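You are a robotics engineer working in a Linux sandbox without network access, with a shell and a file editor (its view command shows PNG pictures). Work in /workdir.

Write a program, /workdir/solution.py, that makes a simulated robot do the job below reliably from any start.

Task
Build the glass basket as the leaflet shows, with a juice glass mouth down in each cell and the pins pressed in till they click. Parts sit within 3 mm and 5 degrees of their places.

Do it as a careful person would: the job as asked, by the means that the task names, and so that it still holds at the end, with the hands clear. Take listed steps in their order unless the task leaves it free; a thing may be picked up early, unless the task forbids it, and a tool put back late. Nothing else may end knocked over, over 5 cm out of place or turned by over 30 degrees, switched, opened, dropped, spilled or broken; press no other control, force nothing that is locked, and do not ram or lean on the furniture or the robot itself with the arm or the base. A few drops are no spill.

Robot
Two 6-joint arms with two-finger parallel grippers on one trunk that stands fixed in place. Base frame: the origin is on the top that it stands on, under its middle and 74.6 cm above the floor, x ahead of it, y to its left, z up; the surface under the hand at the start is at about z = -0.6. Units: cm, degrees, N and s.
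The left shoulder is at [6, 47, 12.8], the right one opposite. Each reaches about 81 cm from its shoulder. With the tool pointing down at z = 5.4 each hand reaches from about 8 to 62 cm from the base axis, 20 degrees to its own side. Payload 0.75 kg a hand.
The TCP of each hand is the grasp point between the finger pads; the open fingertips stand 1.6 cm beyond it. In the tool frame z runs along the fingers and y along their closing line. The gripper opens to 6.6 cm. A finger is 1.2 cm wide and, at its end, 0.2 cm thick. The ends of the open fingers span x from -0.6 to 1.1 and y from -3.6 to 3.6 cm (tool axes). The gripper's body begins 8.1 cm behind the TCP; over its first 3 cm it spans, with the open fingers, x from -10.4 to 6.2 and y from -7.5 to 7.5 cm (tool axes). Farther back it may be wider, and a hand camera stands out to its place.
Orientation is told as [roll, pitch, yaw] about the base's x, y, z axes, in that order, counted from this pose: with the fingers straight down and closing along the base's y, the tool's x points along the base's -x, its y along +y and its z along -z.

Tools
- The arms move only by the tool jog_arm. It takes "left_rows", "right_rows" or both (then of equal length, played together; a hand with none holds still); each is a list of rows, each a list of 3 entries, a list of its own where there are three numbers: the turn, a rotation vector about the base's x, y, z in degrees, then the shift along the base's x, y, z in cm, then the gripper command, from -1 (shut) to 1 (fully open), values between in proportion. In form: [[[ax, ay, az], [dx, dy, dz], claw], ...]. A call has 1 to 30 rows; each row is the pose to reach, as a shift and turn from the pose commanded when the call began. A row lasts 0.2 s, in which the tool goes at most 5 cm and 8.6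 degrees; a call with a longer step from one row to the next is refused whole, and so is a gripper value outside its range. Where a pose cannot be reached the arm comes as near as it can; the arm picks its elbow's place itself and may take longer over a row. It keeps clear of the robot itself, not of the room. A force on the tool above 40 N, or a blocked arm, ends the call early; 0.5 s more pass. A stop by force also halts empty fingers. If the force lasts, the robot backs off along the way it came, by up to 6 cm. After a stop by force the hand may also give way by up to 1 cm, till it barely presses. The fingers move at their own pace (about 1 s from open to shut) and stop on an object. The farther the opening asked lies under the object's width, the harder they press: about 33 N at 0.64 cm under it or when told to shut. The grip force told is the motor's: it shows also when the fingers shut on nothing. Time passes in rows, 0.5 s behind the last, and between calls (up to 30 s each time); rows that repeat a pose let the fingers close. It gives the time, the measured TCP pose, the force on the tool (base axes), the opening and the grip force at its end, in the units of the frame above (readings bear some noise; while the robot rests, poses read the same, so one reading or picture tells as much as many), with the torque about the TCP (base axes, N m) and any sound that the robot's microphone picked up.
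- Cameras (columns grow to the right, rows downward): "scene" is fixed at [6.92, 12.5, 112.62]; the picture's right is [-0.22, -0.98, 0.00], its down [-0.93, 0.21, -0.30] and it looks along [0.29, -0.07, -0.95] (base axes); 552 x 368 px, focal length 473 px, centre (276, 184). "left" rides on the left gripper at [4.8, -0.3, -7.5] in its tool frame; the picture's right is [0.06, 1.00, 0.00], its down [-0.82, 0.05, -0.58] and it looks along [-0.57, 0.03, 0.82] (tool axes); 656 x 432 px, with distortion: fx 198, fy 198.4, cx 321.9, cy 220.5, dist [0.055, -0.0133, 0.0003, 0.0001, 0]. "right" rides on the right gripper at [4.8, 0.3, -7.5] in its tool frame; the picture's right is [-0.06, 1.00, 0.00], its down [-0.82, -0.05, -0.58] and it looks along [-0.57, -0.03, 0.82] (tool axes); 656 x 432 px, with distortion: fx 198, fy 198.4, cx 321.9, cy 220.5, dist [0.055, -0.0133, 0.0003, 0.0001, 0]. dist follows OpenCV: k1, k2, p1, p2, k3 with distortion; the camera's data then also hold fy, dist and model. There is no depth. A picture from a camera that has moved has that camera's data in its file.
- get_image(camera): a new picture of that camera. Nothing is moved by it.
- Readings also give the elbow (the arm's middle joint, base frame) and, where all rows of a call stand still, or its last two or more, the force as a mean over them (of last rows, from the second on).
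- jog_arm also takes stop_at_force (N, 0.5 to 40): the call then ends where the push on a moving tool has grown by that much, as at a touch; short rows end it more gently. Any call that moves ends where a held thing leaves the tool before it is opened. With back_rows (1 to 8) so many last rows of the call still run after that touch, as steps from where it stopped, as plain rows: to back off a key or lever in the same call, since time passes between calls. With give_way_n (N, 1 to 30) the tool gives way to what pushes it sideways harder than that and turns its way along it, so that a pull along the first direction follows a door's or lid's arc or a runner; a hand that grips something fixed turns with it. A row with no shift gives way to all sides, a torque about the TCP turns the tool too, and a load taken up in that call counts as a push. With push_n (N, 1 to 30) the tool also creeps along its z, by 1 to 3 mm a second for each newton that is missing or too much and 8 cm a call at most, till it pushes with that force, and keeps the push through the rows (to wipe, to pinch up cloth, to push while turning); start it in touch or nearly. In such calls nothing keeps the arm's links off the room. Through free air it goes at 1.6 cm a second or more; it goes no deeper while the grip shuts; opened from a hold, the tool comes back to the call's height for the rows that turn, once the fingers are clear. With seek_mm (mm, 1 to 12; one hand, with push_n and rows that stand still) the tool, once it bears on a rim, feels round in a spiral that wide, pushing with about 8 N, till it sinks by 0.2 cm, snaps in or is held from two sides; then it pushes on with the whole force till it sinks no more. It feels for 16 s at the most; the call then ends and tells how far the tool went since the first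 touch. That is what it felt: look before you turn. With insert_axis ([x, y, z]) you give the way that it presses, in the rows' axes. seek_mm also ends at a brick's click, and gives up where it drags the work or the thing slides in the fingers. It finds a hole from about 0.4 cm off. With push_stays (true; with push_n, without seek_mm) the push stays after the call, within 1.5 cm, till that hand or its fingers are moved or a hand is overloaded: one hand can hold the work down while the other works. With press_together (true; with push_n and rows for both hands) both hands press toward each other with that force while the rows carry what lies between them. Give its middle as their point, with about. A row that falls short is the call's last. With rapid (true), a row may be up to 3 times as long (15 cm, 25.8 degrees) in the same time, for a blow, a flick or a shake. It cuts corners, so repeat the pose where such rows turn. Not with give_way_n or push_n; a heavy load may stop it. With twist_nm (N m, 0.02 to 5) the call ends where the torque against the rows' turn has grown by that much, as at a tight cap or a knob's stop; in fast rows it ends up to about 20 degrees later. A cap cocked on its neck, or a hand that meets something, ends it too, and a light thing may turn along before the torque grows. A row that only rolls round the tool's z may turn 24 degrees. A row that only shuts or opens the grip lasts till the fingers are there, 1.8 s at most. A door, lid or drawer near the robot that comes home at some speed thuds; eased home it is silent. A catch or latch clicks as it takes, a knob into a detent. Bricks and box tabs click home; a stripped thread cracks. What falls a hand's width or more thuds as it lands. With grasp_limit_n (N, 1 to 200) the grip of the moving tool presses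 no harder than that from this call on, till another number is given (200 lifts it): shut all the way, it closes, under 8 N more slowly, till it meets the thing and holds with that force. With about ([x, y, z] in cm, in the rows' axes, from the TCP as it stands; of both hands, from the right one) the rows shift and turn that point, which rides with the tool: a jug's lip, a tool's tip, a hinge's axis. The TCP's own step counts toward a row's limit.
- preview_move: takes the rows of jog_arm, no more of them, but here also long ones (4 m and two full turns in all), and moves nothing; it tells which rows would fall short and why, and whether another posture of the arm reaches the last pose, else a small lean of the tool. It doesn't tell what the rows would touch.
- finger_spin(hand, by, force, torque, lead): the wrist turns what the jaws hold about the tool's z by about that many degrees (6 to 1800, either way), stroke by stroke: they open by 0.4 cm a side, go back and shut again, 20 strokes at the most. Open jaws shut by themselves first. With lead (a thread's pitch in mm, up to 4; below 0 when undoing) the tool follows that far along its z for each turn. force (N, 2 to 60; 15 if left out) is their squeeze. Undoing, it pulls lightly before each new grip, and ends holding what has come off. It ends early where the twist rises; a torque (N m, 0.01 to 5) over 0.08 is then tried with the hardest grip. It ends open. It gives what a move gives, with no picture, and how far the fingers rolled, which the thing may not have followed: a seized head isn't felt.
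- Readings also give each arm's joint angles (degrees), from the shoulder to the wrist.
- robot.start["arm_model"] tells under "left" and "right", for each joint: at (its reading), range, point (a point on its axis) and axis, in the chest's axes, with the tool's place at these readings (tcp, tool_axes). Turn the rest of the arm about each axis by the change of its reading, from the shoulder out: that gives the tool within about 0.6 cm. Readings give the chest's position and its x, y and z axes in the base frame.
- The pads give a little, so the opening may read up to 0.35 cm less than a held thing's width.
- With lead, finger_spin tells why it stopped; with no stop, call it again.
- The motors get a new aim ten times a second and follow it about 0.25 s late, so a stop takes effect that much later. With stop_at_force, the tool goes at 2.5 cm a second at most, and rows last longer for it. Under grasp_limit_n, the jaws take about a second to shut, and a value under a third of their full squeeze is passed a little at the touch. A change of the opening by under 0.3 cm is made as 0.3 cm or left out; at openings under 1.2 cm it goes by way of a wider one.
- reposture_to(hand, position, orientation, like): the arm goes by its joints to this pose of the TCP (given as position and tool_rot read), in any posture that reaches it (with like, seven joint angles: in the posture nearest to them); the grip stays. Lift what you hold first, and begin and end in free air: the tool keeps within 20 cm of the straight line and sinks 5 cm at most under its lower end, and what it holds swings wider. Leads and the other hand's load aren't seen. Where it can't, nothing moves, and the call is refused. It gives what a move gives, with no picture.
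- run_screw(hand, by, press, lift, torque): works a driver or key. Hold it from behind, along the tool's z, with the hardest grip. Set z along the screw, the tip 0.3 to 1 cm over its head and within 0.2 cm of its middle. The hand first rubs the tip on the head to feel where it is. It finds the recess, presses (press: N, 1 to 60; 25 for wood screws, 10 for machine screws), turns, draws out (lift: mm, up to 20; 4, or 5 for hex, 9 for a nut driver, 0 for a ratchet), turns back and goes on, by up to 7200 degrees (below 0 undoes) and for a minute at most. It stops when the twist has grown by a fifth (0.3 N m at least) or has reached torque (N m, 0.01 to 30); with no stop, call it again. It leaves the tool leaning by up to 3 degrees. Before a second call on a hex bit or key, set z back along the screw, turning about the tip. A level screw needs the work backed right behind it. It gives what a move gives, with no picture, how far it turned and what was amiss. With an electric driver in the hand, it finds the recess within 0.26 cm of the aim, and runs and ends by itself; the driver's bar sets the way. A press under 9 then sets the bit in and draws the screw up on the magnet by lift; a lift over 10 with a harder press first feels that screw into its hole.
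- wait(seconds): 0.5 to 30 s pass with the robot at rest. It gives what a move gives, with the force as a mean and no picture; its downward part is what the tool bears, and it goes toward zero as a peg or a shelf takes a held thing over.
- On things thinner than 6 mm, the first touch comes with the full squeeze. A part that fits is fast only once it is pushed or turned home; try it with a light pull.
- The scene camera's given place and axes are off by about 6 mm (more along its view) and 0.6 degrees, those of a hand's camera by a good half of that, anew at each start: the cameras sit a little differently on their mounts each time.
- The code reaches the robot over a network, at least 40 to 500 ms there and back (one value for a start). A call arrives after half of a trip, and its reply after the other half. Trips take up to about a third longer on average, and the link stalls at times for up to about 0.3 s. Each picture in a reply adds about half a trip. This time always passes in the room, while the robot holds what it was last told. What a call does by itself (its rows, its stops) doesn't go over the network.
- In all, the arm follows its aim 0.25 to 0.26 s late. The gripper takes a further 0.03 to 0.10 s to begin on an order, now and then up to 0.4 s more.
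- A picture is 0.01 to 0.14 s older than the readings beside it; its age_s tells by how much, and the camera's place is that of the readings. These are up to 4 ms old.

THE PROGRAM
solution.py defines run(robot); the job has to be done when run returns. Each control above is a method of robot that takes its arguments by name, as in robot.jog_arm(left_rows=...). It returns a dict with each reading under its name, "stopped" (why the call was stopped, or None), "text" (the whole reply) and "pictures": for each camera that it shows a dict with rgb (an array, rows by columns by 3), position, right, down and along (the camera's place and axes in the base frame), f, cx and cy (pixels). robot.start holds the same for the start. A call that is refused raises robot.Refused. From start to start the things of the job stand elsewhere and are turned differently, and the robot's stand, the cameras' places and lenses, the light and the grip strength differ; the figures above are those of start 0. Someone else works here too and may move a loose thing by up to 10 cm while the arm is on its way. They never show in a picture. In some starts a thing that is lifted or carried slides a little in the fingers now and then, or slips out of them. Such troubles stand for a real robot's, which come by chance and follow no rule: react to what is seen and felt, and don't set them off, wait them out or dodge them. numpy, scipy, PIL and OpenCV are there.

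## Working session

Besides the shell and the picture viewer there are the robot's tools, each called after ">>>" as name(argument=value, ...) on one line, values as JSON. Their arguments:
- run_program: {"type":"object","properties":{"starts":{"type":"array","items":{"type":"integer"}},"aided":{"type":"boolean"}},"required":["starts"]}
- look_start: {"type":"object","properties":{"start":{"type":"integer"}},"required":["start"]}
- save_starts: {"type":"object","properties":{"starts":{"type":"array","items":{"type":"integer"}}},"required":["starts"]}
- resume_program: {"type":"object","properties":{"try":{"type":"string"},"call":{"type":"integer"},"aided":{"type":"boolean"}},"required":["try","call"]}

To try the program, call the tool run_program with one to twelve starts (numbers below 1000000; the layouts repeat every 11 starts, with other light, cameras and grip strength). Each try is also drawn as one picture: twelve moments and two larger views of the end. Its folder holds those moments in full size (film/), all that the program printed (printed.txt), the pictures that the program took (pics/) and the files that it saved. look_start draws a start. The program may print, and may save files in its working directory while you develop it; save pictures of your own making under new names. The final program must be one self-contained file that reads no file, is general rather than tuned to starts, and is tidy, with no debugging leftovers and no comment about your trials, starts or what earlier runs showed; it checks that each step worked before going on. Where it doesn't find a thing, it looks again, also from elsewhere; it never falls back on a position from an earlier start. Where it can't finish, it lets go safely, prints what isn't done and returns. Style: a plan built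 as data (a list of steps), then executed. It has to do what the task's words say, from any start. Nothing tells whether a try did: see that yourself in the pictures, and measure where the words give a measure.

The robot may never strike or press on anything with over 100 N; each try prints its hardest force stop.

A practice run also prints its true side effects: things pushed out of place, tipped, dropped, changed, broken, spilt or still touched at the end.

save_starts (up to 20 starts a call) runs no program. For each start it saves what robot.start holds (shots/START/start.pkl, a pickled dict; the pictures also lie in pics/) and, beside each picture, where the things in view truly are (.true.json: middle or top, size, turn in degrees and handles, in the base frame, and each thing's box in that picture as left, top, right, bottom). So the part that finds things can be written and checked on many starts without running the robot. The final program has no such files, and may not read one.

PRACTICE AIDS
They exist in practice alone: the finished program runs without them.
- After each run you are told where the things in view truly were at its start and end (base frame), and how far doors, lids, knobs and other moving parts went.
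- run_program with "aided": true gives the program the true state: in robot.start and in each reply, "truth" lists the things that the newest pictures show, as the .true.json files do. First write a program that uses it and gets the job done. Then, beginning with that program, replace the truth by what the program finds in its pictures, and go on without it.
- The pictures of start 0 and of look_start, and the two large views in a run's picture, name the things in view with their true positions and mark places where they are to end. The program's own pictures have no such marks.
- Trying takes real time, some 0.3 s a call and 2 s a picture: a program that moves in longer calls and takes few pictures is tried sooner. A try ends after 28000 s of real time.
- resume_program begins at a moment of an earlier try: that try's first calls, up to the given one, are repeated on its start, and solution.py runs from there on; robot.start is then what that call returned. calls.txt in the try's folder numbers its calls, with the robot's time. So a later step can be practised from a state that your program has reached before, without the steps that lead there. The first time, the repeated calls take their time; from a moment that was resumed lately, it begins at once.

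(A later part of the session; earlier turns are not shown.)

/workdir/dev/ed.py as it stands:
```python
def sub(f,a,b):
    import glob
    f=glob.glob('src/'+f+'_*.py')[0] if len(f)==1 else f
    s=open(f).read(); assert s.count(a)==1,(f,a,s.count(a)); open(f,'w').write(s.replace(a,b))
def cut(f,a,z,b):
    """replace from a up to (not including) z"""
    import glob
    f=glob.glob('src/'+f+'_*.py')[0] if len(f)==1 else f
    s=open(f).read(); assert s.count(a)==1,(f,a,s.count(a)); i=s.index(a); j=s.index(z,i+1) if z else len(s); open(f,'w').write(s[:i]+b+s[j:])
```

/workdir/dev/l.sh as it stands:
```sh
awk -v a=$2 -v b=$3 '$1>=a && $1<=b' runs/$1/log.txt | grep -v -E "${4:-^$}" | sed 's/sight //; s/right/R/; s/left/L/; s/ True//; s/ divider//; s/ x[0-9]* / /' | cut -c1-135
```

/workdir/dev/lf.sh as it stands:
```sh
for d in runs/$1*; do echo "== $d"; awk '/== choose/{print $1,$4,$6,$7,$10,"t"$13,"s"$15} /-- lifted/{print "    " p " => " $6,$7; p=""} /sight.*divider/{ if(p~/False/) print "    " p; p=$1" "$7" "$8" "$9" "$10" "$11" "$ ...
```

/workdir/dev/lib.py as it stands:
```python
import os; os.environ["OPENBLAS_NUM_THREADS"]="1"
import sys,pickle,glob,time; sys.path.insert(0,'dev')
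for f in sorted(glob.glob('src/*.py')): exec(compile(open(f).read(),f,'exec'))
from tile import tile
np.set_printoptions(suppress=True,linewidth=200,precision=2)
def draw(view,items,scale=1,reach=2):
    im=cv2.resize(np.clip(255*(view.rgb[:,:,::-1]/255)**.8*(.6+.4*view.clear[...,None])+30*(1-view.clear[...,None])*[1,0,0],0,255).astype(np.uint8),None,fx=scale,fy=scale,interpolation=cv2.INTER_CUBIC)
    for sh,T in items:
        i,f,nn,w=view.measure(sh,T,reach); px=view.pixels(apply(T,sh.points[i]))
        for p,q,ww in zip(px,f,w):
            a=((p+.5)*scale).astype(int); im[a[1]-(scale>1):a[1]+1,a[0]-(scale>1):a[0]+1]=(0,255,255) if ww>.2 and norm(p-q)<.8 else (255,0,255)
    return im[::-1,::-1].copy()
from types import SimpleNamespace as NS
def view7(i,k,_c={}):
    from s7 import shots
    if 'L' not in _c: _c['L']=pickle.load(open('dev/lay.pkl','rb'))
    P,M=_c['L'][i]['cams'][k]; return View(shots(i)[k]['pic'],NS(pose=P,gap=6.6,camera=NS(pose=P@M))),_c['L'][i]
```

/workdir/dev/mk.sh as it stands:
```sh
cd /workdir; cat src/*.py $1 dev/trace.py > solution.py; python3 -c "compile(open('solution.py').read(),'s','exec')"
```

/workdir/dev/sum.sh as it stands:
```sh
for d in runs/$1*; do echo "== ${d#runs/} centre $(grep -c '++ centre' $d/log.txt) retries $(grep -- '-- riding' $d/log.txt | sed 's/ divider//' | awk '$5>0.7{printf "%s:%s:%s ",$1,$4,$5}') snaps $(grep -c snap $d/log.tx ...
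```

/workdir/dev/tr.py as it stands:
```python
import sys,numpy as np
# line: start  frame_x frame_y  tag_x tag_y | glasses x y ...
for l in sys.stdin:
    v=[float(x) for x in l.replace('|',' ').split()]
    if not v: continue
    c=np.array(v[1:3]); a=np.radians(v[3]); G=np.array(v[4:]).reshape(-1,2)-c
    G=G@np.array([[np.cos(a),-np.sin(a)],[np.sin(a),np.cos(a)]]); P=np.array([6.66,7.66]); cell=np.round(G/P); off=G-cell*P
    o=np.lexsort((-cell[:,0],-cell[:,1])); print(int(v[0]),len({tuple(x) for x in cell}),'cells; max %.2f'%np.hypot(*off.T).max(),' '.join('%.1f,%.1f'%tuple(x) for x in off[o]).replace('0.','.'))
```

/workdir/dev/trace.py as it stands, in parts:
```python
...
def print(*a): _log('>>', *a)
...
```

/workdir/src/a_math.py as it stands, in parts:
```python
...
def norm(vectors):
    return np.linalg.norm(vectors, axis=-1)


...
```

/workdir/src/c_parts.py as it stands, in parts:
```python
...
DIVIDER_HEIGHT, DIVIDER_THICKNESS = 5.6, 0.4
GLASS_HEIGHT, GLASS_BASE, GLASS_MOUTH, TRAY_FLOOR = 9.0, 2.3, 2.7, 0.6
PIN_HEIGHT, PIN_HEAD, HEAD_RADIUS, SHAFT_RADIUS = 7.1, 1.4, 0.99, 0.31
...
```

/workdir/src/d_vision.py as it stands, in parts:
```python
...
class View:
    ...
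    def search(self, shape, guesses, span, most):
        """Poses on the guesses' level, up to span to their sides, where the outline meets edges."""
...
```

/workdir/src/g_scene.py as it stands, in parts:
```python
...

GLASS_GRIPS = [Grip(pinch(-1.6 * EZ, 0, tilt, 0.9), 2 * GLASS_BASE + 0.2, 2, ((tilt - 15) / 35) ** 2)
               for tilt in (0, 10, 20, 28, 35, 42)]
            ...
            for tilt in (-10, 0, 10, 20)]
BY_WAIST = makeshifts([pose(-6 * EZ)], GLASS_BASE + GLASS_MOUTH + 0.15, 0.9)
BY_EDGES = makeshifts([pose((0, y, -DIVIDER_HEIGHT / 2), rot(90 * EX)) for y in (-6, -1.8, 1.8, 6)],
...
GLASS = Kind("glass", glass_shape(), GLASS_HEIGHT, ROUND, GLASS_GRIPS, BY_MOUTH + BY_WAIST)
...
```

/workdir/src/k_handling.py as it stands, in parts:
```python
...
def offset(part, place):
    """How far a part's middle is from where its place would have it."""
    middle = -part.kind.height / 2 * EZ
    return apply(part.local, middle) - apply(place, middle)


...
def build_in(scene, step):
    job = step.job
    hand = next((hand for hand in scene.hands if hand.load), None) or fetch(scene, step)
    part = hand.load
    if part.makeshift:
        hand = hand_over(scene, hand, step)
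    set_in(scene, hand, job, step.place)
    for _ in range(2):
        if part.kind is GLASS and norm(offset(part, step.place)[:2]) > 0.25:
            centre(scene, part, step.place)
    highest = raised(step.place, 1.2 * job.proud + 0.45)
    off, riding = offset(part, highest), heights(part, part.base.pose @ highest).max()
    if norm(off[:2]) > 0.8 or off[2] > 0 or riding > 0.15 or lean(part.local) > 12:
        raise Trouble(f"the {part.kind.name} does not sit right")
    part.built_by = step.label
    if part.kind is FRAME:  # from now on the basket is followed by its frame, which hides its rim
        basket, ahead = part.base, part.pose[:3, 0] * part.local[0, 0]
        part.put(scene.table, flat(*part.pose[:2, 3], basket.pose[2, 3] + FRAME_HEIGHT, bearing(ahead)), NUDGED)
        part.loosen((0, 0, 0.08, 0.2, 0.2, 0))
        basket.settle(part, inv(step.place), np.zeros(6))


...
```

```bash
cd /workdir && cat runs/02[59]*/log.txt | awk '$2=="grip"&&$4=="0"&&$5>4{printf "%.1f\n",$5}' | sort | uniq -c | tr '\n' ' '; cat > /tmp/e5.py <<'EOF'
import sys; sys.path.insert(0,'dev')
from ed import *
sub('c','= 9.0, 2.3, 2.7, 0.6','= 9.1, 2.34, 2.74, 0.6')
sub('g','2 * GLASS_BASE + 0.2,','2 * GLASS_BASE + 0.12,')
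sub('g','GLASS_BASE + GLASS_MOUTH + 0.15','GLASS_BASE + GLASS_MOUTH + 0.07')
sub('k','''    for _ in range(2):
        if part.kind is GLASS and norm(offset(part, step.place)[:2]) > 0.25:''','''    for tolerance in (0.2, 0.2, 0.24, 0.27):
        if part.kind is GLASS and norm(offset(part, step.place)[:2]) > tolerance:''')
EOF
python3 /tmp/e5.py; cat > dev/g7.py <<'EOF'
from show import *
import re
for d in sorted(glob.glob('runs/029*')):
    L=open(d+'/log.txt').read(); t=float(re.search(r'table (\S+)',L).group(1))
    z=[float(m) -t for m in re.findall(r'choose glass.*from \[\S+ \S+ (\S+)\]',L)]
    print(np.round(z,2))
EOF
python3 dev/g7.py; sh dev/l.sh 029_start49 350 362 | head -20;  sh dev/l.sh 029_start54 428 440 | head -20
```

```text
     21 4.3       4 4.6     101 4.7     112 4.8       1 5.0      22 5.1      39 5.2       3 5.3 [0.72 0.72 0.58 9.73 9.51 9.5  9.53 9.74 9.39 9.45 9.35]
[0.71 0.77 0.75 9.48 9.53 9.6  9.54 9.71 9.69]
[0.98 0.94 0.74 9.62 9.78 9.48 9.59 9.55 9.68]
[0.88 0.76 0.67 9.55 9.58 9.46 9.58 9.67 9.73]
[0.75 0.69 0.76 9.48 9.49 9.63 9.66 9.69 9.77]
[0.96 0.89 0.68 9.65 9.55 9.56 9.52 9.65 9.42 9.62 9.54 9.64]
[0.83 0.54 0.7  9.49 9.62 9.83 9.72 9.63 9.68 9.62]
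[0.85 0.76 0.61 9.37 9.52 9.42 9.44 9.38 9.49]
[0.99 9.83 0.89 0.82 9.53 9.79 9.6  9.56 9.64 9.43 9.58 9.69]
[]
[0.81 0.75 9.85 0.65 9.5  9.46 9.49 9.41 9.33 9.52 9.57]
350 grip R 6.6 6.6 0.0 moved [.04 .03 .36 .44 -.22 .01]
351 L pic351 basket 0.77 n478 [0 -0 -0 0 .01 .03] at [29.4 -1.29 6.74]
352 R pic352 basket 0.68 n226 [-.01 -.01 .01 .02 .04 -.02] at [29.4 -1.29 6.74]
352 R pic352 glass 0.75 n75 [.13 -.13 .2 .04 .19 -0] at [36.2 -1.63 9.53]
352 ++ placed glass [.13 -.13 .2 .04 .19 -0]
352 -- riding glass -0.24 [.13 -.13 -.25 .08 .18 15]
353 travel R [28.8 -29.1 30] off [-.02 -.07 .33 .06 -.43 -.12] q [38 -12 89 0 102 18]
354 == choose glass 0.0 R tip [.16 0 -2.49] tilt 10 skew 0 from [28.4 -22.6 9.4]
355 travel R [28.6 -22.4 13.6] off [-.12 -.12 -.18 -.18 .16 -.5] q [47 -9 119 0 58 3]
356 ?? TROUBLE the glass is not where it was
356 >> Trouble with 'stand a glass mouth down in the middle centre cell': the glass is not where it was
357 travel R [13 -17.3 30.7] off [.13 -.06 .23 -.15 -.13 .04] q [79 -32 112 -4 63 7]
358 travel R [24.7 -6.69 30.8] off [-.07 .13 -.23 .1 -.13 .04] q [68 5 71 -7 84 20]
359 R pic359 basket 0.90 n645 [-.01 -.01 -0 -.02 .16 -.01] at [29.4 -1.29 6.73]
359 seek R pic359 basket 0.90 n645 [-.01 -.01 -0 -.02 .16 -.01] at [29.4 -1.29 6.73]
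360 travel R [13 -17.3 30.7] off [-.11 -.08 .04 .1 .17 .23] q [80 -33 112 -4 63 8]
361 travel R [29.3 -30.5 30] off [.31 -.01 -.13 -.03 .04 -.18] q [35 -12 90 1 101 17]
362 spot pic362 d[ 28.9 -31.1] d[ 36.9 -22.1] d[ 29.4 -39.6] d[ 37.4 -30.6] d[ 23.4 -25.1]
362 == choose glass 0.0 R tip [.16 0 -2.49] tilt 10 skew 0 from [37.4 -30.6 9.36]
428 grip R 6.6 6.59 0.1 moved [.03 0 .2 -.07 -.07 -.03]
429 L pic429 basket 0.66 n452 [0 -0 -0 0 -0 -0] at [33.8 3.69 5.83]
430 R pic430 basket 0.63 n437 [.03 -0 0 .12 .03 -.07] at [33.7 3.69 5.83]
430 R pic430 glass 0.84 n80 [.13 .09 .13 -.22 .08 0] at [27.2 3.53 8.6]
430 ++ placed glass [.14 .08 .13 -.21 .08 0]
430 -- riding glass -0.31 [.13 .09 -.32 -.22 .08 0]
431 travel R [31.4 -31.3 29.1] off [-0 .09 .44 .19 .1 .1] q [31 -11 88 2 102 18]
432 == choose glass 0.0 R tip [.31 0 -2.45] tilt 20 skew 0 from [39.2 -36.6 8.31]
433 travel R [39.3 -36.6 12.5] off [-.42 -.31 -.22 -.3 .57 .06] q [16 -11 125 1 46 4]
434 ?? TROUBLE the glass is not where it was
434 >> Trouble with 'stand a glass mouth down in the rear R cell': the glass is not where it was
435 travel R [16.7 -12.3 29.8] off [-.21 .13 .04 .19 .23 .04] q [72 -22 106 2 59 3]
436 travel R [29.7 -1.13 29.2] off [.12 .47 -.24 .06 -.02 .02] q [64 22 49 -4 89 20]
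437 R pic437 basket 0.78 n550 [.06 0 -.02 0 .14 .06] at [33.8 3.69 5.83]
437 seek R pic437 basket 0.78 n550 [.06 0 -.02 0 .14 .06] at [33.8 3.69 5.83]
438 travel R [16.8 -12.3 29.8] off [-.16 -.17 -.19 .08 .16 -.03] q [72 -23 107 2 58 2]
439 travel R [29.4 -29.5 29.1] off [.13 -.03 -.2 .08 .12 -.21] q [35 -12 91 2 101 19]
440 spot pic440 d[ 30.7 -36.2] d[ 31.1 -27.7] d[ 39.2 -26.6]
440 == choose glass 0.0 R tip [.31 0 -2.45] tilt 20 skew 0 from [39.2 -26.6 8.23]
```

```bash
cd /workdir && sed -i 's/= 9.1, 2.34, 2.74, 0.6/= 9.1, 2.34, 2.74, 0.45/' src/c_parts.py && cat src/*.py > /tmp/all.py; python3 dev/unused.py; awk 'length>120' /tmp/all.py; sh dev/mk.sh; cp -r src bak/src_033
```

```text
unused def run
Counter({110: 55, 120: 6})
```

>>> run_program(starts=[55,56,57,58,59,60,61,62,63,64,65])

```text
start 55: the program ran to its end; ended at 1217 s after 764 calls; force stops 0; side effects: none; picture: runs/033_start55/film.png
truly, at the start (base frame, cm): 
truly, at the end (base frame, cm): glass basket middle [32.0, -0.6, 3.0], turned -94.0 degrees; long divider middle [35.6, -0.9, 2.9], turned -94.0 degrees; short divider middle [32.5, 3.3, 2.9], turned 176.0 degrees; long divider middle [29.0, -0.4, 2.9], turned -94.0 degrees; short divider middle [32.1, -4.5, 2.9], turned 176.0 degrees; juice glass middle [39.4, 6.5, 4.7], turned -67.0 degrees; juice glass middle [32.8, 7.1, 4.7], turned -98.0 degrees; juice glass middle [26.1, 7.7, 4.7], turned -127.0 degrees; juice glass middle [38.9, -1.1, 4.7], turned 74.0 degrees; juice glass middle [25.8, -0.2, 4.7], turned 91.0 degrees; juice glass middle [32.3, -0.6, 4.7], turned 134.0 degrees; juice glass middle [25.0, -7.8, 4.7], turned 104.0 degrees; juice glass middle [31.8, -8.3, 4.7], turned 120.0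 degrees; juice glass middle [38.4, -8.7, 4.7], turned 105.0 degrees; basket extender middle [32.4, -0.6, 8.2], turned -94.0 degrees; basket tag middle [20.6, 0.1, 4.0], turned -94.0 degrees
built 25 / 25 troubles 0

start 56: the program ran to its end; ended at 1254 s after 766 calls; force stops 0; side effects: none; picture: runs/033_start56/film.png
truly, at the start (base frame, cm): 
truly, at the end (base frame, cm): glass basket middle [33.8, 5.4, 3.3], turned -80.0 degrees; long divider middle [37.4, 6.1, 3.2], turned -80.0 degrees; short divider middle [33.5, 9.3, 3.2], turned 10.0 degrees; long divider middle [30.8, 4.9, 3.2], turned -80.0 degrees; short divider middle [34.9, 1.7, 3.2], turned 10.0 degrees; juice glass middle [26.3, 11.8, 5.0], turned -77.0 degrees; juice glass middle [32.8, 13.1, 5.0], turned -106.0 degrees; juice glass middle [39.5, 14.3, 5.0], turned -109.0 degrees; juice glass middle [34.1, 5.6, 5.0], turned 112.0 degrees; juice glass middle [35.6, -2.0, 5.0], turned 129.0 degrees; juice glass middle [29.0, -3.4, 5.0], turned 127.0 degrees; juice glass middle [40.7, 6.8, 5.0], turned 142.0 degrees; juice glass middle [27.6, 4.2, 5.0], turned 112.0 degrees; juice glass middle [42.2, -0.9, 5.0], turned 127.0 degrees; basket extender middle [34.2, 5.4, 8.5], turned -80.0 degrees; basket tag middle [22.5, 3.5, 4.3], turned -80.0 degrees
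built 25 / 25 troubles 1 719 the pin has not clicked home

start 57: the program ran to its end; ended at 1338 s after 815 calls; force stops 0; side effects: none; picture: runs/033_start57/film.png
truly, at the start (base frame, cm): 
truly, at the end (base frame, cm): glass basket middle [33.4, -2.0, 3.4], turned -100.0 degrees; long divider middle [37.1, -2.7, 3.3], turned -100.0 degrees; short divider middle [34.4, 1.7, 3.3], turned 170.0 degrees; long divider middle [30.5, -1.5, 3.3], turned -100.0 degrees; short divider middle [33.2, -5.9, 3.3], turned 171.0 degrees; juice glass middle [41.8, 4.4, 5.1], turned -68.0 degrees; juice glass middle [35.2, 5.4, 5.1], turned -99.0 degrees; juice glass middle [28.4, 6.5, 5.1], turned -129.0 degrees; juice glass middle [40.5, -3.2, 5.1], turned 65.0 degrees; juice glass middle [33.9, -2.2, 5.1], turned 109.0 degrees; juice glass middle [26.0, -8.5, 5.1], turned 110.0 degrees; juice glass middle [27.3, -1.0, 5.1], turned 79.0 degrees; juice glass middle [32.4, -9.5, 5.1], turned 110.0 degrees; juice glass middle [39.1, -10.7, 5.1], turned 93.0 degrees; basket extender middle [33.8, -2.1, 8.6], turned -100.0 degrees; basket tag middle [22.2, -0.1, 4.4], turned -99.0 degrees
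built 25 / 25 troubles 0

start 58: the program ran to its end; ended at 1590 s after 835 calls; force stops 0; side effects: none; picture: runs/033_start58/film.png
truly, at the start (base frame, cm): 
truly, at the end (base frame, cm): glass basket middle [27.9, 7.8, 2.9], turned -93.0 degrees; long divider middle [31.6, 7.6, 2.8], turned -92.0 degrees; short divider middle [28.4, 11.6, 2.8], turned 178.0 degrees; long divider middle [24.9, 7.9, 2.8], turned -92.0 degrees; short divider middle [28.1, 4.0, 2.8], turned -3.0 degrees; juice glass middle [35.2, 15.2, 4.6], turned -47.0 degrees; juice glass middle [28.6, 15.5, 4.6], turned -78.0 degrees; juice glass middle [21.9, 15.7, 4.6], turned -78.0 degrees; juice glass middle [35.0, 7.3, 4.6], turned 147.0 degrees; juice glass middle [27.8, 0.0, 4.6], turned 102.0 degrees; juice glass middle [21.1, 0.4, 4.6], turned 88.0 degrees; juice glass middle [21.6, 8.0, 4.6], turned 87.0 degrees; juice glass middle [34.5, 0.0, 4.6], turned 58.0 degrees; juice glass middle [28.3, 7.8, 4.6], turned 132.0 degrees; basket extender middle [28.3, 7.7, 8.1], turned -93.0 degrees; basket tag middle [16.4, 8.2, 3.9], turned -92.0 degrees
built 25 / 25 troubles 2 759 the pin has not clicked home

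start 59: the program ran to its end; ended at 1628 s after 1095 calls; force stops 0; side effects: none; picture: runs/033_start59/film.png
truly, at the start (base frame, cm): 
truly, at the end (base frame, cm): glass basket middle [34.3, 6.6, 3.3], turned -86.0 degrees; long divider middle [38.1, 6.9, 3.2], turned -86.0 degrees; short divider middle [34.5, 10.5, 3.2], turned 4.0 degrees; long divider middle [31.4, 6.4, 3.2], turned -86.0 degrees; short divider middle [35.0, 2.8, 3.2], turned 4.0 degrees; juice glass middle [41.1, 14.9, 5.0], turned 1.0 degrees; juice glass middle [34.3, 14.3, 5.0], turned -75.0 degrees; juice glass middle [27.7, 14.0, 5.0], turned -83.0 degrees; juice glass middle [41.2, 7.2, 5.0], turned 38.0 degrees; juice glass middle [35.4, -1.1, 5.0], turned 102.0 degrees; juice glass middle [28.7, -1.6, 5.0], turned 96.0 degrees; juice glass middle [34.7, 6.7, 5.0], turned 101.0 degrees; juice glass middle [28.2, 6.1, 5.0], turned 101.0 degrees; juice glass middle [41.9, -0.4, 5.0], turned 79.0 degrees; basket extender middle [34.7, 6.6, 8.5], turned -86.0 degrees; basket tag middle [22.9, 5.7, 4.3], turned -86.0 degrees
built 25 / 25 troubles 4 1002 the pin has not clicked home

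start 60: the program ran to its end; ended at 1409 s after 761 calls; force stops 0; side effects: none; picture: runs/033_start60/film.png
truly, at the start (base frame, cm): 
truly, at the end (base frame, cm): glass basket middle [29.1, -1.3, 2.9], turned -91.0 degrees; long divider middle [32.8, -1.4, 2.8], turned -91.0 degrees; short divider middle [29.6, 2.5, 2.8], turned 179.0 degrees; long divider middle [26.1, -1.2, 2.8], turned -91.0 degrees; short divider middle [29.5, -5.2, 2.8], turned -1.0 degrees; juice glass middle [36.3, 6.3, 4.6], turned -64.0 degrees; juice glass middle [29.5, 6.5, 4.6], turned -108.0 degrees; juice glass middle [23.0, 6.5, 4.6], turned -109.0 degrees; juice glass middle [29.5, -1.3, 4.6], turned 106.0 degrees; juice glass middle [36.0, -9.1, 4.6], turned 108.0 degrees; juice glass middle [22.7, -8.8, 4.6], turned 121.0 degrees; juice glass middle [29.3, -9.0, 4.6], turned 106.0 degrees; juice glass middle [22.9, -1.2, 4.6], turned 107.0 degrees; juice glass middle [36.2, -1.3, 4.6], turned 106.0 degrees; basket extender middle [29.5, -1.3, 8.1], turned -91.0 degrees; basket tag middle [17.8, -1.0, 3.9], turned -92.0 degrees
built 25 / 25 troubles 0

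start 61: the program ran to its end; ended at 1531 s after 816 calls; force stops 0; side effects: none; picture: runs/033_start61/film.png
truly, at the start (base frame, cm): 
truly, at the end (base frame, cm): glass basket middle [30.4, 2.5, 2.6], turned -84.0 degrees; long divider middle [34.0, 2.9, 2.5], turned -83.0 degrees; short divider middle [30.3, 6.3, 2.5], turned -174.0 degrees; long divider middle [27.4, 2.2, 2.5], turned -83.0 degrees; short divider middle [31.1, -1.2, 2.5], turned 6.0 degrees; juice glass middle [29.9, 10.1, 4.3], turned -87.0 degrees; juice glass middle [36.5, 10.7, 4.3], turned -68.0 degrees; juice glass middle [23.2, 9.5, 4.3], turned -103.0 degrees; juice glass middle [24.1, 1.9, 4.3], turned 99.0 degrees; juice glass middle [30.8, 2.5, 4.3], turned 129.0 degrees; juice glass middle [38.3, -4.4, 4.3], turned 113.0 degrees; juice glass middle [25.0, -5.8, 4.3], turned 60.0 degrees; juice glass middle [31.6, -5.0, 4.3], turned 114.0 degrees; juice glass middle [37.4, 3.2, 4.3], turned 114.0 degrees; basket extender middle [30.7, 2.6, 7.8], turned -84.0 degrees; basket tag middle [19.0, 1.2, 3.6], turned -84.0 degrees
built 25 / 25 troubles 0

start 62: the program ran to its end; ended at 1496 s after 784 calls; force stops 0; side effects: none; picture: runs/033_start62/film.png
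truly, at the start (base frame, cm): 
truly, at the end (base frame, cm): glass basket middle [32.3, 5.6, 3.3], turned -103.0 degrees; long divider middle [35.9, 4.8, 3.2], turned -103.0 degrees; short divider middle [33.4, 9.2, 3.2], turned -12.0 degrees; long divider middle [29.3, 6.2, 3.2], turned -103.0 degrees; short divider middle [31.8, 1.7, 3.2], turned 168.0 degrees; juice glass middle [40.9, 11.6, 5.0], turned -75.0 degrees; juice glass middle [34.1, 13.0, 5.0], turned -77.0 degrees; juice glass middle [27.7, 14.5, 5.0], turned -103.0 degrees; juice glass middle [37.4, -3.4, 5.0], turned 51.0 degrees; juice glass middle [32.5, 5.5, 5.0], turned 110.0 degrees; juice glass middle [24.5, -0.5, 5.0], turned 94.0 degrees; juice glass middle [39.1, 4.0, 5.0], turned 95.0 degrees; juice glass middle [26.3, 6.9, 5.0], turned 95.0 degrees; juice glass middle [31.1, -1.9, 5.0], turned 124.0 degrees; basket extender middle [32.6, 5.5, 8.5], turned -103.0 degrees; basket tag middle [21.1, 8.0, 4.3], turned -102.0 degrees
built 25 / 25 troubles 0

start 63: the program ran to its end; ended at 1417 s after 804 calls; force stops 0; side effects: none; picture: runs/033_start63/film.png
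truly, at the start (base frame, cm): 
truly, at the end (base frame, cm): glass basket middle [28.2, 5.4, 3.1], turned -90.0 degrees; long divider middle [31.9, 5.5, 3.0], turned -90.0 degrees; short divider middle [28.5, 9.3, 3.0], turned 1.0 degrees; long divider middle [25.2, 5.4, 3.0], turned -90.0 degrees; short divider middle [28.6, 1.6, 3.0], turned 0.0 degrees; juice glass middle [35.3, 13.1, 4.8], turned -62.0 degrees; juice glass middle [28.5, 13.2, 4.8], turned -106.0 degrees; juice glass middle [21.9, 13.1, 4.8], turned -107.0 degrees; juice glass middle [22.0, 5.4, 4.8], turned 93.0 degrees; juice glass middle [22.0, -2.1, 4.8], turned 92.0 degrees; juice glass middle [35.3, -2.2, 4.8], turned 107.0 degrees; juice glass middle [35.2, 5.5, 4.8], turned 106.0 degrees; juice glass middle [28.7, 5.4, 4.8], turned 122.0 degrees; juice glass middle [28.6, -2.1, 4.8], turned 138.0 degrees; basket extender middle [28.6, 5.4, 8.3], turned -90.0 degrees; basket tag middle [16.7, 5.3, 4.1], turned -90.0 degrees
built 25 / 25 troubles 0

start 64: the program ran to its end; ended at 1327 s after 787 calls; force stops 0; side effects: none; picture: runs/033_start64/film.png
truly, at the start (base frame, cm): 
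truly, at the end (base frame, cm): glass basket middle [33.1, 6.3, 3.5], turned -99.0 degrees; long divider middle [36.8, 5.7, 3.4], turned -99.0 degrees; short divider middle [34.1, 10.0, 3.4], turned -8.0 degrees; long divider middle [30.2, 6.7, 3.4], turned -99.0 degrees; short divider middle [32.9, 2.4, 3.4], turned 171.0 degrees; juice glass middle [41.4, 12.8, 5.2], turned -48.0 degrees; juice glass middle [34.5, 13.7, 5.2], turned -77.0 degrees; juice glass middle [28.0, 14.8, 5.2], turned -76.0 degrees; juice glass middle [40.2, 5.2, 5.2], turned 106.0 degrees; juice glass middle [32.2, -1.4, 5.2], turned 91.0 degrees; juice glass middle [25.7, -0.4, 5.2], turned 75.0 degrees; juice glass middle [33.4, 6.3, 5.2], turned 91.0 degrees; juice glass middle [39.0, -2.3, 5.2], turned 61.0 degrees; juice glass middle [26.9, 7.2, 5.2], turned 89.0 degrees; basket extender middle [33.5, 6.2, 8.7], turned -99.0 degrees; basket tag middle [21.8, 7.9, 4.5], turned -98.0 degrees
built 25 / 25 troubles 1 535 the frame is not where it was

start 65: the program ran to its end; ended at 1349 s after 820 calls; force stops 0; side effects: none; picture: runs/033_start65/film.png
truly, at the start (base frame, cm): 
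truly, at the end (base frame, cm): glass basket middle [33.6, 4.0, 2.5], turned -88.0 degrees; long divider middle [37.3, 4.1, 2.4], turned -88.0 degrees; short divider middle [33.8, 7.9, 2.4], turned 2.0 degrees; long divider middle [30.6, 3.9, 2.4], turned -88.0 degrees; short divider middle [34.1, 0.1, 2.4], turned 2.0 degrees; juice glass middle [40.2, 11.7, 4.2], turned -57.0 degrees; juice glass middle [33.6, 11.6, 4.2], turned -85.0 degrees; juice glass middle [26.9, 11.3, 4.2], turned -101.0 degrees; juice glass middle [27.3, 3.7, 4.2], turned 74.0 degrees; juice glass middle [27.5, -3.8, 4.2], turned 104.0 degrees; juice glass middle [34.3, -3.6, 4.2], turned 118.0 degrees; juice glass middle [40.8, 4.2, 4.2], turned 74.0 degrees; juice glass middle [33.8, 4.0, 4.2], turned 119.0 degrees; juice glass middle [40.9, -3.5, 4.2], turned 104.0 degrees; basket extender middle [34.0, 4.0, 7.7], turned -88.0 degrees; basket tag middle [22.2, 3.6, 3.5], turned -88.0 degrees
built 25 / 25 troubles 0
```

```bash
cd /workdir && cat > dev/truth033.txt <<'EOF'
55 32.35 -0.62 -4 39.4 6.5 32.8 7.1 26.1 7.7 38.9 -1.1 25.8 -0.2 32.3 -0.6 25.0 -7.8 31.8 -8.3 38.4 -8.7
56 34.17 5.44 10 26.3 11.8 32.8 13.1 39.5 14.3 34.1 5.6 35.6 -2.0 29.0 -3.4 40.7 6.8 27.6 4.2 42.2 -0.9
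57 33.8 -2.1 -9.7 41.8 4.4 35.2 5.4 28.4 6.5 40.5 -3.2 33.9 -2.2 26.0 -8.5 27.3 -1.0 32.4 -9.5 39.1 -10.7
58 28.27 7.74 -2.6 35.2 15.2 28.6 15.5 21.9 15.7 35.0 7.3 27.8 0.0 21.1 0.4 21.6 8.0 34.5 0.0 28.3 7.8
59 34.72 6.63 4.2 41.1 14.9 34.3 14.3 27.7 14.0 41.2 7.2 35.4 -1.1 28.7 -1.6 34.7 6.7 28.2 6.1 41.9 -0.4
60 29.5 -1.32 -1.2 36.3 6.3 29.5 6.5 23.0 6.5 29.5 -1.3 36.0 -9.1 22.7 -8.8 29.3 -9.0 22.9 -1.2 36.2 -1.3
61 30.73 2.56 6.4 29.9 10.1 36.5 10.7 23.2 9.5 24.1 1.9 30.8 2.5 38.3 -4.4 25.0 -5.8 31.6 -5.0 37.4 3.2
62 32.62 5.48 -12.6 40.9 11.6 34.1 13.0 27.7 14.5 37.4 -3.4 32.5 5.5 24.5 -0.5 39.1 4.0 26.3 6.9 31.1 -1.9
63 28.57 5.43 0.4 35.3 13.1 28.5 13.2 21.9 13.1 22.0 5.4 22.0 -2.1 35.3 -2.2 35.2 5.5 28.7 5.4 28.6 -2.1
64 33.5 6.2 -8.6 41.4 12.8 34.5 13.7 28.0 14.8 40.2 5.2 32.2 -1.4 25.7 -0.4 33.4 6.3 39.0 -2.3 26.9 7.2
65 33.97 4.0 2 40.2 11.7 33.6 11.6 26.9 11.3 27.3 3.7 27.5 -3.8 34.3 -3.6 40.8 4.2 33.8 4.0 40.9 -3.5
EOF
python3 dev/tr.py < dev/truth033.txt | cut -c1-24 | tr '\n' ' '; python3 dev/g5.py 033; sh dev/sum.sh 033; sh dev/lf.sh 033 | grep -E '=>|False' | grep -v -E 'True.*=> (3\.[0-9]+|2\.[89][0-9]*) [34]\.'
```

```text
55 9 cells; max 0.26 -.1 56 9 cells; max 0.21 .1, 57 9 cells; max 0.19 .1, 58 9 cells; max 0.23 -.1 59 9 cells; max 0.33 .3, 60 9 cells; max 0.23 -.0 61 9 cells; max 0.21 -.0 62 9 cells; max 0.20 .1, 63 9 cells; max 0.18 .1, 64 9 cells; max 0.17 .2, 65 9 cells; max 0.25 -.2 first placement mean
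 [[-0.02 -0.11 -0.05  0.06  0.03  0.06  0.02  0.04 -0.02]
 [ 0.04  0.05  0.02  0.05  0.04 -0.04  0.07  0.05  0.03]] 
sd
 [[0.13 0.08 0.07 0.11 0.16 0.08 0.08 0.1  0.08]
 [0.12 0.16 0.11 0.09 0.08 0.07 0.09 0.08 0.08]]
truth-measured mean
 [[ 0.05 -0.02  0.01  0.   -0.03 -0.01 -0.02 -0.05 -0.03]
 [-0.01  0.01 -0.   -0.03 -0.01 -0.02 -0.01 -0.02 -0.  ]] 
sd
 [[0.08 0.03 0.05 0.04 0.03 0.03 0.04 0.04 0.04]
 [0.07 0.04 0.04 0.04 0.03 0.02 0.04 0.03 0.02]]
per run L [[-0.02  0.04 -0.01 -0.02  0.08  0.06  0.02 -0.01  0.04  0.02 -0.02]
 [-0.02  0.    0.    0.01  0.1   0.02 -0.    0.   -0.01 -0.02 -0.07]] 
R [[-0.07 -0.01 -0.02 -0.01 -0.05 -0.01 -0.02  0.02 -0.02  0.   -0.05]
 [-0.   -0.01 -0.   -0.   -0.05 -0.01 -0.01 -0.01 -0.01 -0.02 -0.04]]
true radius pct [0.12 0.16 0.19 0.23 0.33] measured [0.11 0.16 0.18 0.24]
centre 29 after: mean [0.02 0.11] sd [0.13 0.15] [0.11 0.18 0.29 0.5 ]
== 033_start55 centre 1 retries  snaps 4
== 033_start56 centre 0 retries  snaps 4
719 the pin has not clicked home
== 033_start57 centre 3 retries  snaps 4
== 033_start58 centre 2 retries  snaps 4
454 the glass is not where it was
759 the pin has not clicked home
== 033_start59 centre 13 retries 74:long:1.65 127:short:0.78 888:pin:2.17 905:pin:2.33  snaps 4
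250 the left hand has met something
261 the left hand has met something
662 the glass is not where it was
1002 the pin has not clicked home
== 033_start60 centre 0 retries  snaps 4
== 033_start61 centre 4 retries  snaps 4
== 033_start62 centre 2 retries  snaps 4
== 033_start63 centre 2 retries 70:long:0.78  snaps 4
== 033_start64 centre 0 retries  snaps 4
535 the frame is not where it was
== 033_start65 centre 2 retries  snaps 4
    125 True 0.73 n205 x8 [-0 -.18 .07 -.14 -.46 -.69] => 4.43 4.49
    62 True 0.63 n210 x8 [-.01 -.71 -.54 6.29 -.48 .06] => 1.54 4.14
    64 True 0.67 n211 x8 [.02 -.01 -.11 -.59 -.38 -.83] => 3.84 6.21
    107 True 0.71 n218 x8 [-.09 -.1 .21 -.24 -.64 -1.16] => 4.92 4.97
    96 True 0.77 n218 x8 [-.01 -.03 .06 -.35 -.38 -.64] => 4.56 4.82
```

```bash
cd /workdir && sh dev/l.sh 033_start59 226 290 'basket|riding|Trouble' | head -80; grep -E '\+\+ (placed glass|centre)' runs/033_start59/log.txt | cut -c1-40 | awk '{printf "%s %s %s %s | ", $1,$3,$5,$6}'; tail -1 runs/033_start59/log.txt
```

```text
226 slide L [41 14.2 12.7] off [.05 -.09 .25 -.23 -.12 -.05] F [-.2 -.5 -4.1] gap 5.65
227 grip L 6.6 6.56 0.1 moved [-0 0 .17 -.08 -.18 .1]
229 L pic229 glass 0.81 n78 [.24 -.24 .04 .06 .05 -0] at [40.6 14.7 9]
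229 ++ placed glass [.21 -.26 .04 .06 .05 -0]
229 ++ centre
229 == choose glass 0.2 L tip [.42 0 -2.39] tilt 28 skew 0 from [40.6 14.7 9]
230 travel L [40.6 14.7 13.1] off [-.13 -.03 .2 -.04 -.11 -.26] q [-48 9 102 16 42 -30]
231 L pic231 glass 0.78 n75 [-0 .02 .01 .02 .06 -.47] at [40.7 14.7 9.03]
232 slide L [40.7 14.7 11.4] off [-.07 -.06 -.05 .01 -.09 -.14] F [.8 -1.8 3.7] gap 6.56
233 slide L [40.7 14.7 8.22] off [-.1 .03 .12 -.2 .26 .02] F [-.7 -.7 5.6] gap 6.56
234 slide L [40.7 14.7 8.22] off [-.01 -.03 .12 -.16 -.11 .33] F [-2.7 1.5 4.9] gap 6.56
235 grip L 0 4.71 33.0 moved [0 -.1 -.07 -.01 -.22 -.45]
236 slide L [40.5 14.9 8.77] off [-.05 .25 -.43 .47 .45 -.28] F [5.6 -5.6 -2.6] gap 4.71
237 slide L [40.5 14.9 8.77] off [-.03 .04 -.1 .38 .04 -.12] F [.8 -.5 -5.7] gap 4.71
238 slide L [40.5 14.9 8.77] off [-.13 -.17 -.01 -.4 .44 -.13] F [-.1 -.7 -4.6] gap 4.71
239 slide L [40.5 14.9 8.77] off [.14 -.14 .11 -.35 -.5 -.05] F [4.2 -5.1 -2.8] gap 4.71
240 slide L [40.5 14.9 8.17] off [.07 .11 .13 .03 -.59 .18] F [.3 -.3 2.8] gap 4.71
241 grip L 5.61 5.61 0.0 moved [0 0 0 0 0 0]
242 slide L [40.6 15 12.9] off [-.04 -.11 .15 -.15 .08 -.2] F [.8 -1.2 -3.4] gap 5.61
243 grip L 6.6 6.6 0.0 moved [.1 .06 .13 .1 -.38 -.04]
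245 L pic245 glass 0.80 n70 [.31 .39 .08 .08 .29 0] at [40.8 15.3 9.06]
245 ++ placed glass [.34 .37 .08 .11 .28 -0]
245 ++ centre
245 == choose glass 0.5 L tip [.31 0 -2.45] tilt 20 skew 0 from [40.8 15.3 9.06]
246 travel L [40.9 15.3 13.2] off [.12 .24 -.11 .36 -.18 .56] q [-43 12 96 2 51 -3]
247 L pic247 glass 0.79 n78 [.04 -.01 -.02 0 -.11 -.05] at [40.8 15.3 9.04]
248 slide L [40.9 15.3 11.5] off [.16 .14 .06 -.03 -.17 .08] F [.7 -1 3.4] gap 6.6
249 slide L [40.9 15.3 11.5] off [-.07 .04 -.1 -.02 -.04 .15] F [.3 -.9 2.2] gap 6.6
250 ?? TROUBLE the L hand has met something
251 grip L 7.5 6.6 0.1 moved [-0 0 0 -0 0 -.1]
252 slide L [41 15.2 13.4] off [.03 -.09 .14 .22 .22 -.02] F [.3 -.6 -4.7] gap 6.6
253 grip L 6.6 6.6 0.1 moved [0 0 0 0 0 0]
254 travel L [46.4 23.8 28.3] off [.56 .24 -.1 .7 .55 .65] q [-16 17 65 -35 90 77]
255 travel R [27.9 -.48 28.6] off [-.28 .14 -.29 -.29 .04 .65] q [69 14 64 -10 76 20]
257 travel R [17.5 -9.23 30.3] off [.03 -.11 .2 -.1 .07 -.18] q [73 -16 99 -0 60 -0]
257 == choose glass 1.5 L tip [0 0 -2.5] tilt 0 skew 0 from [40.9 15.3 9.04]
258 travel L [41.2 15.1 13.2] off [-.27 -.03 -.05 -.33 -.47 -.89] q [-43 24 75 1 78 -16]
259 L pic259 glass 0.80 n83 [.02 -0 -.12 -.08 -.03 -.35] at [40.9 15.3 8.92]
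260 slide L [41.2 15.2 11.3] off [-.13 .07 .08 -.08 -.04 -.15] F [.6 -1 3.4] gap 6.6
261 ?? TROUBLE the L hand has met something
262 grip L 7.5 6.6 0.0 moved [-0 0 -0 -.04 -.09 0]
263 slide L [41.2 15.2 13.3] off [-0 -.02 -.01 -.12 -.16 .17] F [.7 -.3 -3.2] gap 6.6
264 grip L 6.6 6.6 0.2 moved [0 0 0 0 0 0]
265 travel L [46.5 23.8 28.3] off [.26 .18 .24 .08 .44 .08] q [-16 17 65 -36 91 78]
266 travel R [27.9 -.48 28.6] off [.08 .18 -.17 -.03 -.16 .25] q [68 15 64 -10 76 20]
268 travel R [17.5 -9.23 30.3] off [-.06 -.16 .05 -.18 .15 .18] q [73 -16 100 -0 60 -1]
268 == choose glass 2.9 L tip [.6 0 -2.27] tilt 42 skew 0 from [40.9 15.3 8.92]
269 travel L [40.8 15.4 12.9] off [-.76 .1 -.37 .36 .47 -1.54] q [-49 4 116 35 23 -48]
270 L pic270 glass 0.70 n65 [-.09 .04 .13 .03 -.05 .04] at [40.9 15.3 9.07]
271 slide L [40.7 15.4 11.3] off [-.37 -.08 -.09 .12 .5 -.95] F [-.7 .3 3.1] gap 6.6
272 slide L [40.7 15.4 11.3] off [-.03 .05 .01 -.12 -.26 .27] F [-3 3.9 -.4] gap 6.6
273 slide L [40.7 15.4 8.24] off [-.05 -.06 .12 -.21 -.15 -.03] F [-2.1 -.2 5.8] gap 6.6
274 grip L 0 4.69 33.1 moved [-.11 -.07 -.16 .38 .32 -.82]
275 slide L [40.6 15.3 15.5] off [.13 .13 -.2 .22 .28 .46] F [1 .1 -5.6] gap 4.69
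276 travel L [40.4 14.8 19.1] off [.15 -.18 -.09 .04 -.94 .28] q [-60 15 88 45 71 -91]
278 L pic278 glass 0.46 n63 [.01 -.06 .07 3.06 .02 1.25] at [40.8 14.6 20]
279 slide L [40.3 14.8 15.4] off [.15 .02 .06 .18 -.11 .34] F [4 -7 -1.4] gap 4.69
281 L pic281 glass 0.48 n63 [-.02 .03 -.01 -.18 -.05 -.38] at [40.7 14.9 16.3]
282 slide L [40.3 14.9 14.8] off [.05 .06 -.03 -.01 .06 .21] F [-.1 -1.3 1.7] gap 4.69
283 slide L [40.3 14.9 14] off [-.05 .09 .04 .01 .02 .13] F [-.1 -1.1 2] gap 4.69
284 slide L [40.3 14.9 13.2] off [-.04 .09 -.04 .02 -.03 .26] F [0 -1.8 1.6] gap 4.69
285 slide L [40.3 14.9 12.4] off [-.1 .07 -.02 .04 -.08 .28] F [.6 -1.4 1.2] gap 4.69
286 slide L [40.3 14.9 11.7] off [-.06 -.03 -.06 -.13 -.09 -.03] F [.5 -1.2 .2] gap 4.69
288 L pic288 glass 0.51 n56 [-.06 .09 .01 -.61 -.24 -.97] at [40.4 15 12.5]
289 slide L [40.4 14.8 11.1] off [-.11 .06 -.02 -.12 -.17 -.38] F [-3.8 6.7 -1.5] gap 4.69
290 slide L [40.4 14.8 10.3] off [-.08 .02 .02 -.15 -.11 -.46] F [.5 -1.3 1.6] gap 4.69
229 placed [.21 -.26 | 229 centre   | 245 placed [.34 .37 | 245 centre   | 300 placed [.04 -.07 | 349 placed [-.27 .37 | 349 centre   | 362 placed [.44 .09 | 362 centre   | 377 placed [.18 -.01 | 428 placed [.11 -.21 | 428 centre   | 444 placed [.16 .35 | 444 centre   | 457 placed [.22 .19 | 457 centre   | 473 placed [.19 .27 | 473 centre   | 487 placed [.19 .14 | 526 placed [.35 .04 | 526 centre   | 540 placed [-.03 .29 | 540 centre   | 555 placed [-.15 .33 | 555 centre   | 570 placed [-.09 .33 | 570 centre   | 584 placed [-.12 .17 | 620 placed [0 .12 | 658 placed [.18 -.01 | 702 placed [.04 .15 | 737 placed [.19 -.03 | 773 placed [-.16 .12 | 773 centre   | 788 placed [.09 -.08 | 1095 cal [.9 -.22 -.22 -1.03 1.84 .32 -.03 -.11 -.15 -.17] [.55 .13 -.3 -.53 -.5 1.92 .03 .03 -.07 -.06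] table -0.42724540146349477 cpu 251.72149219300002
```

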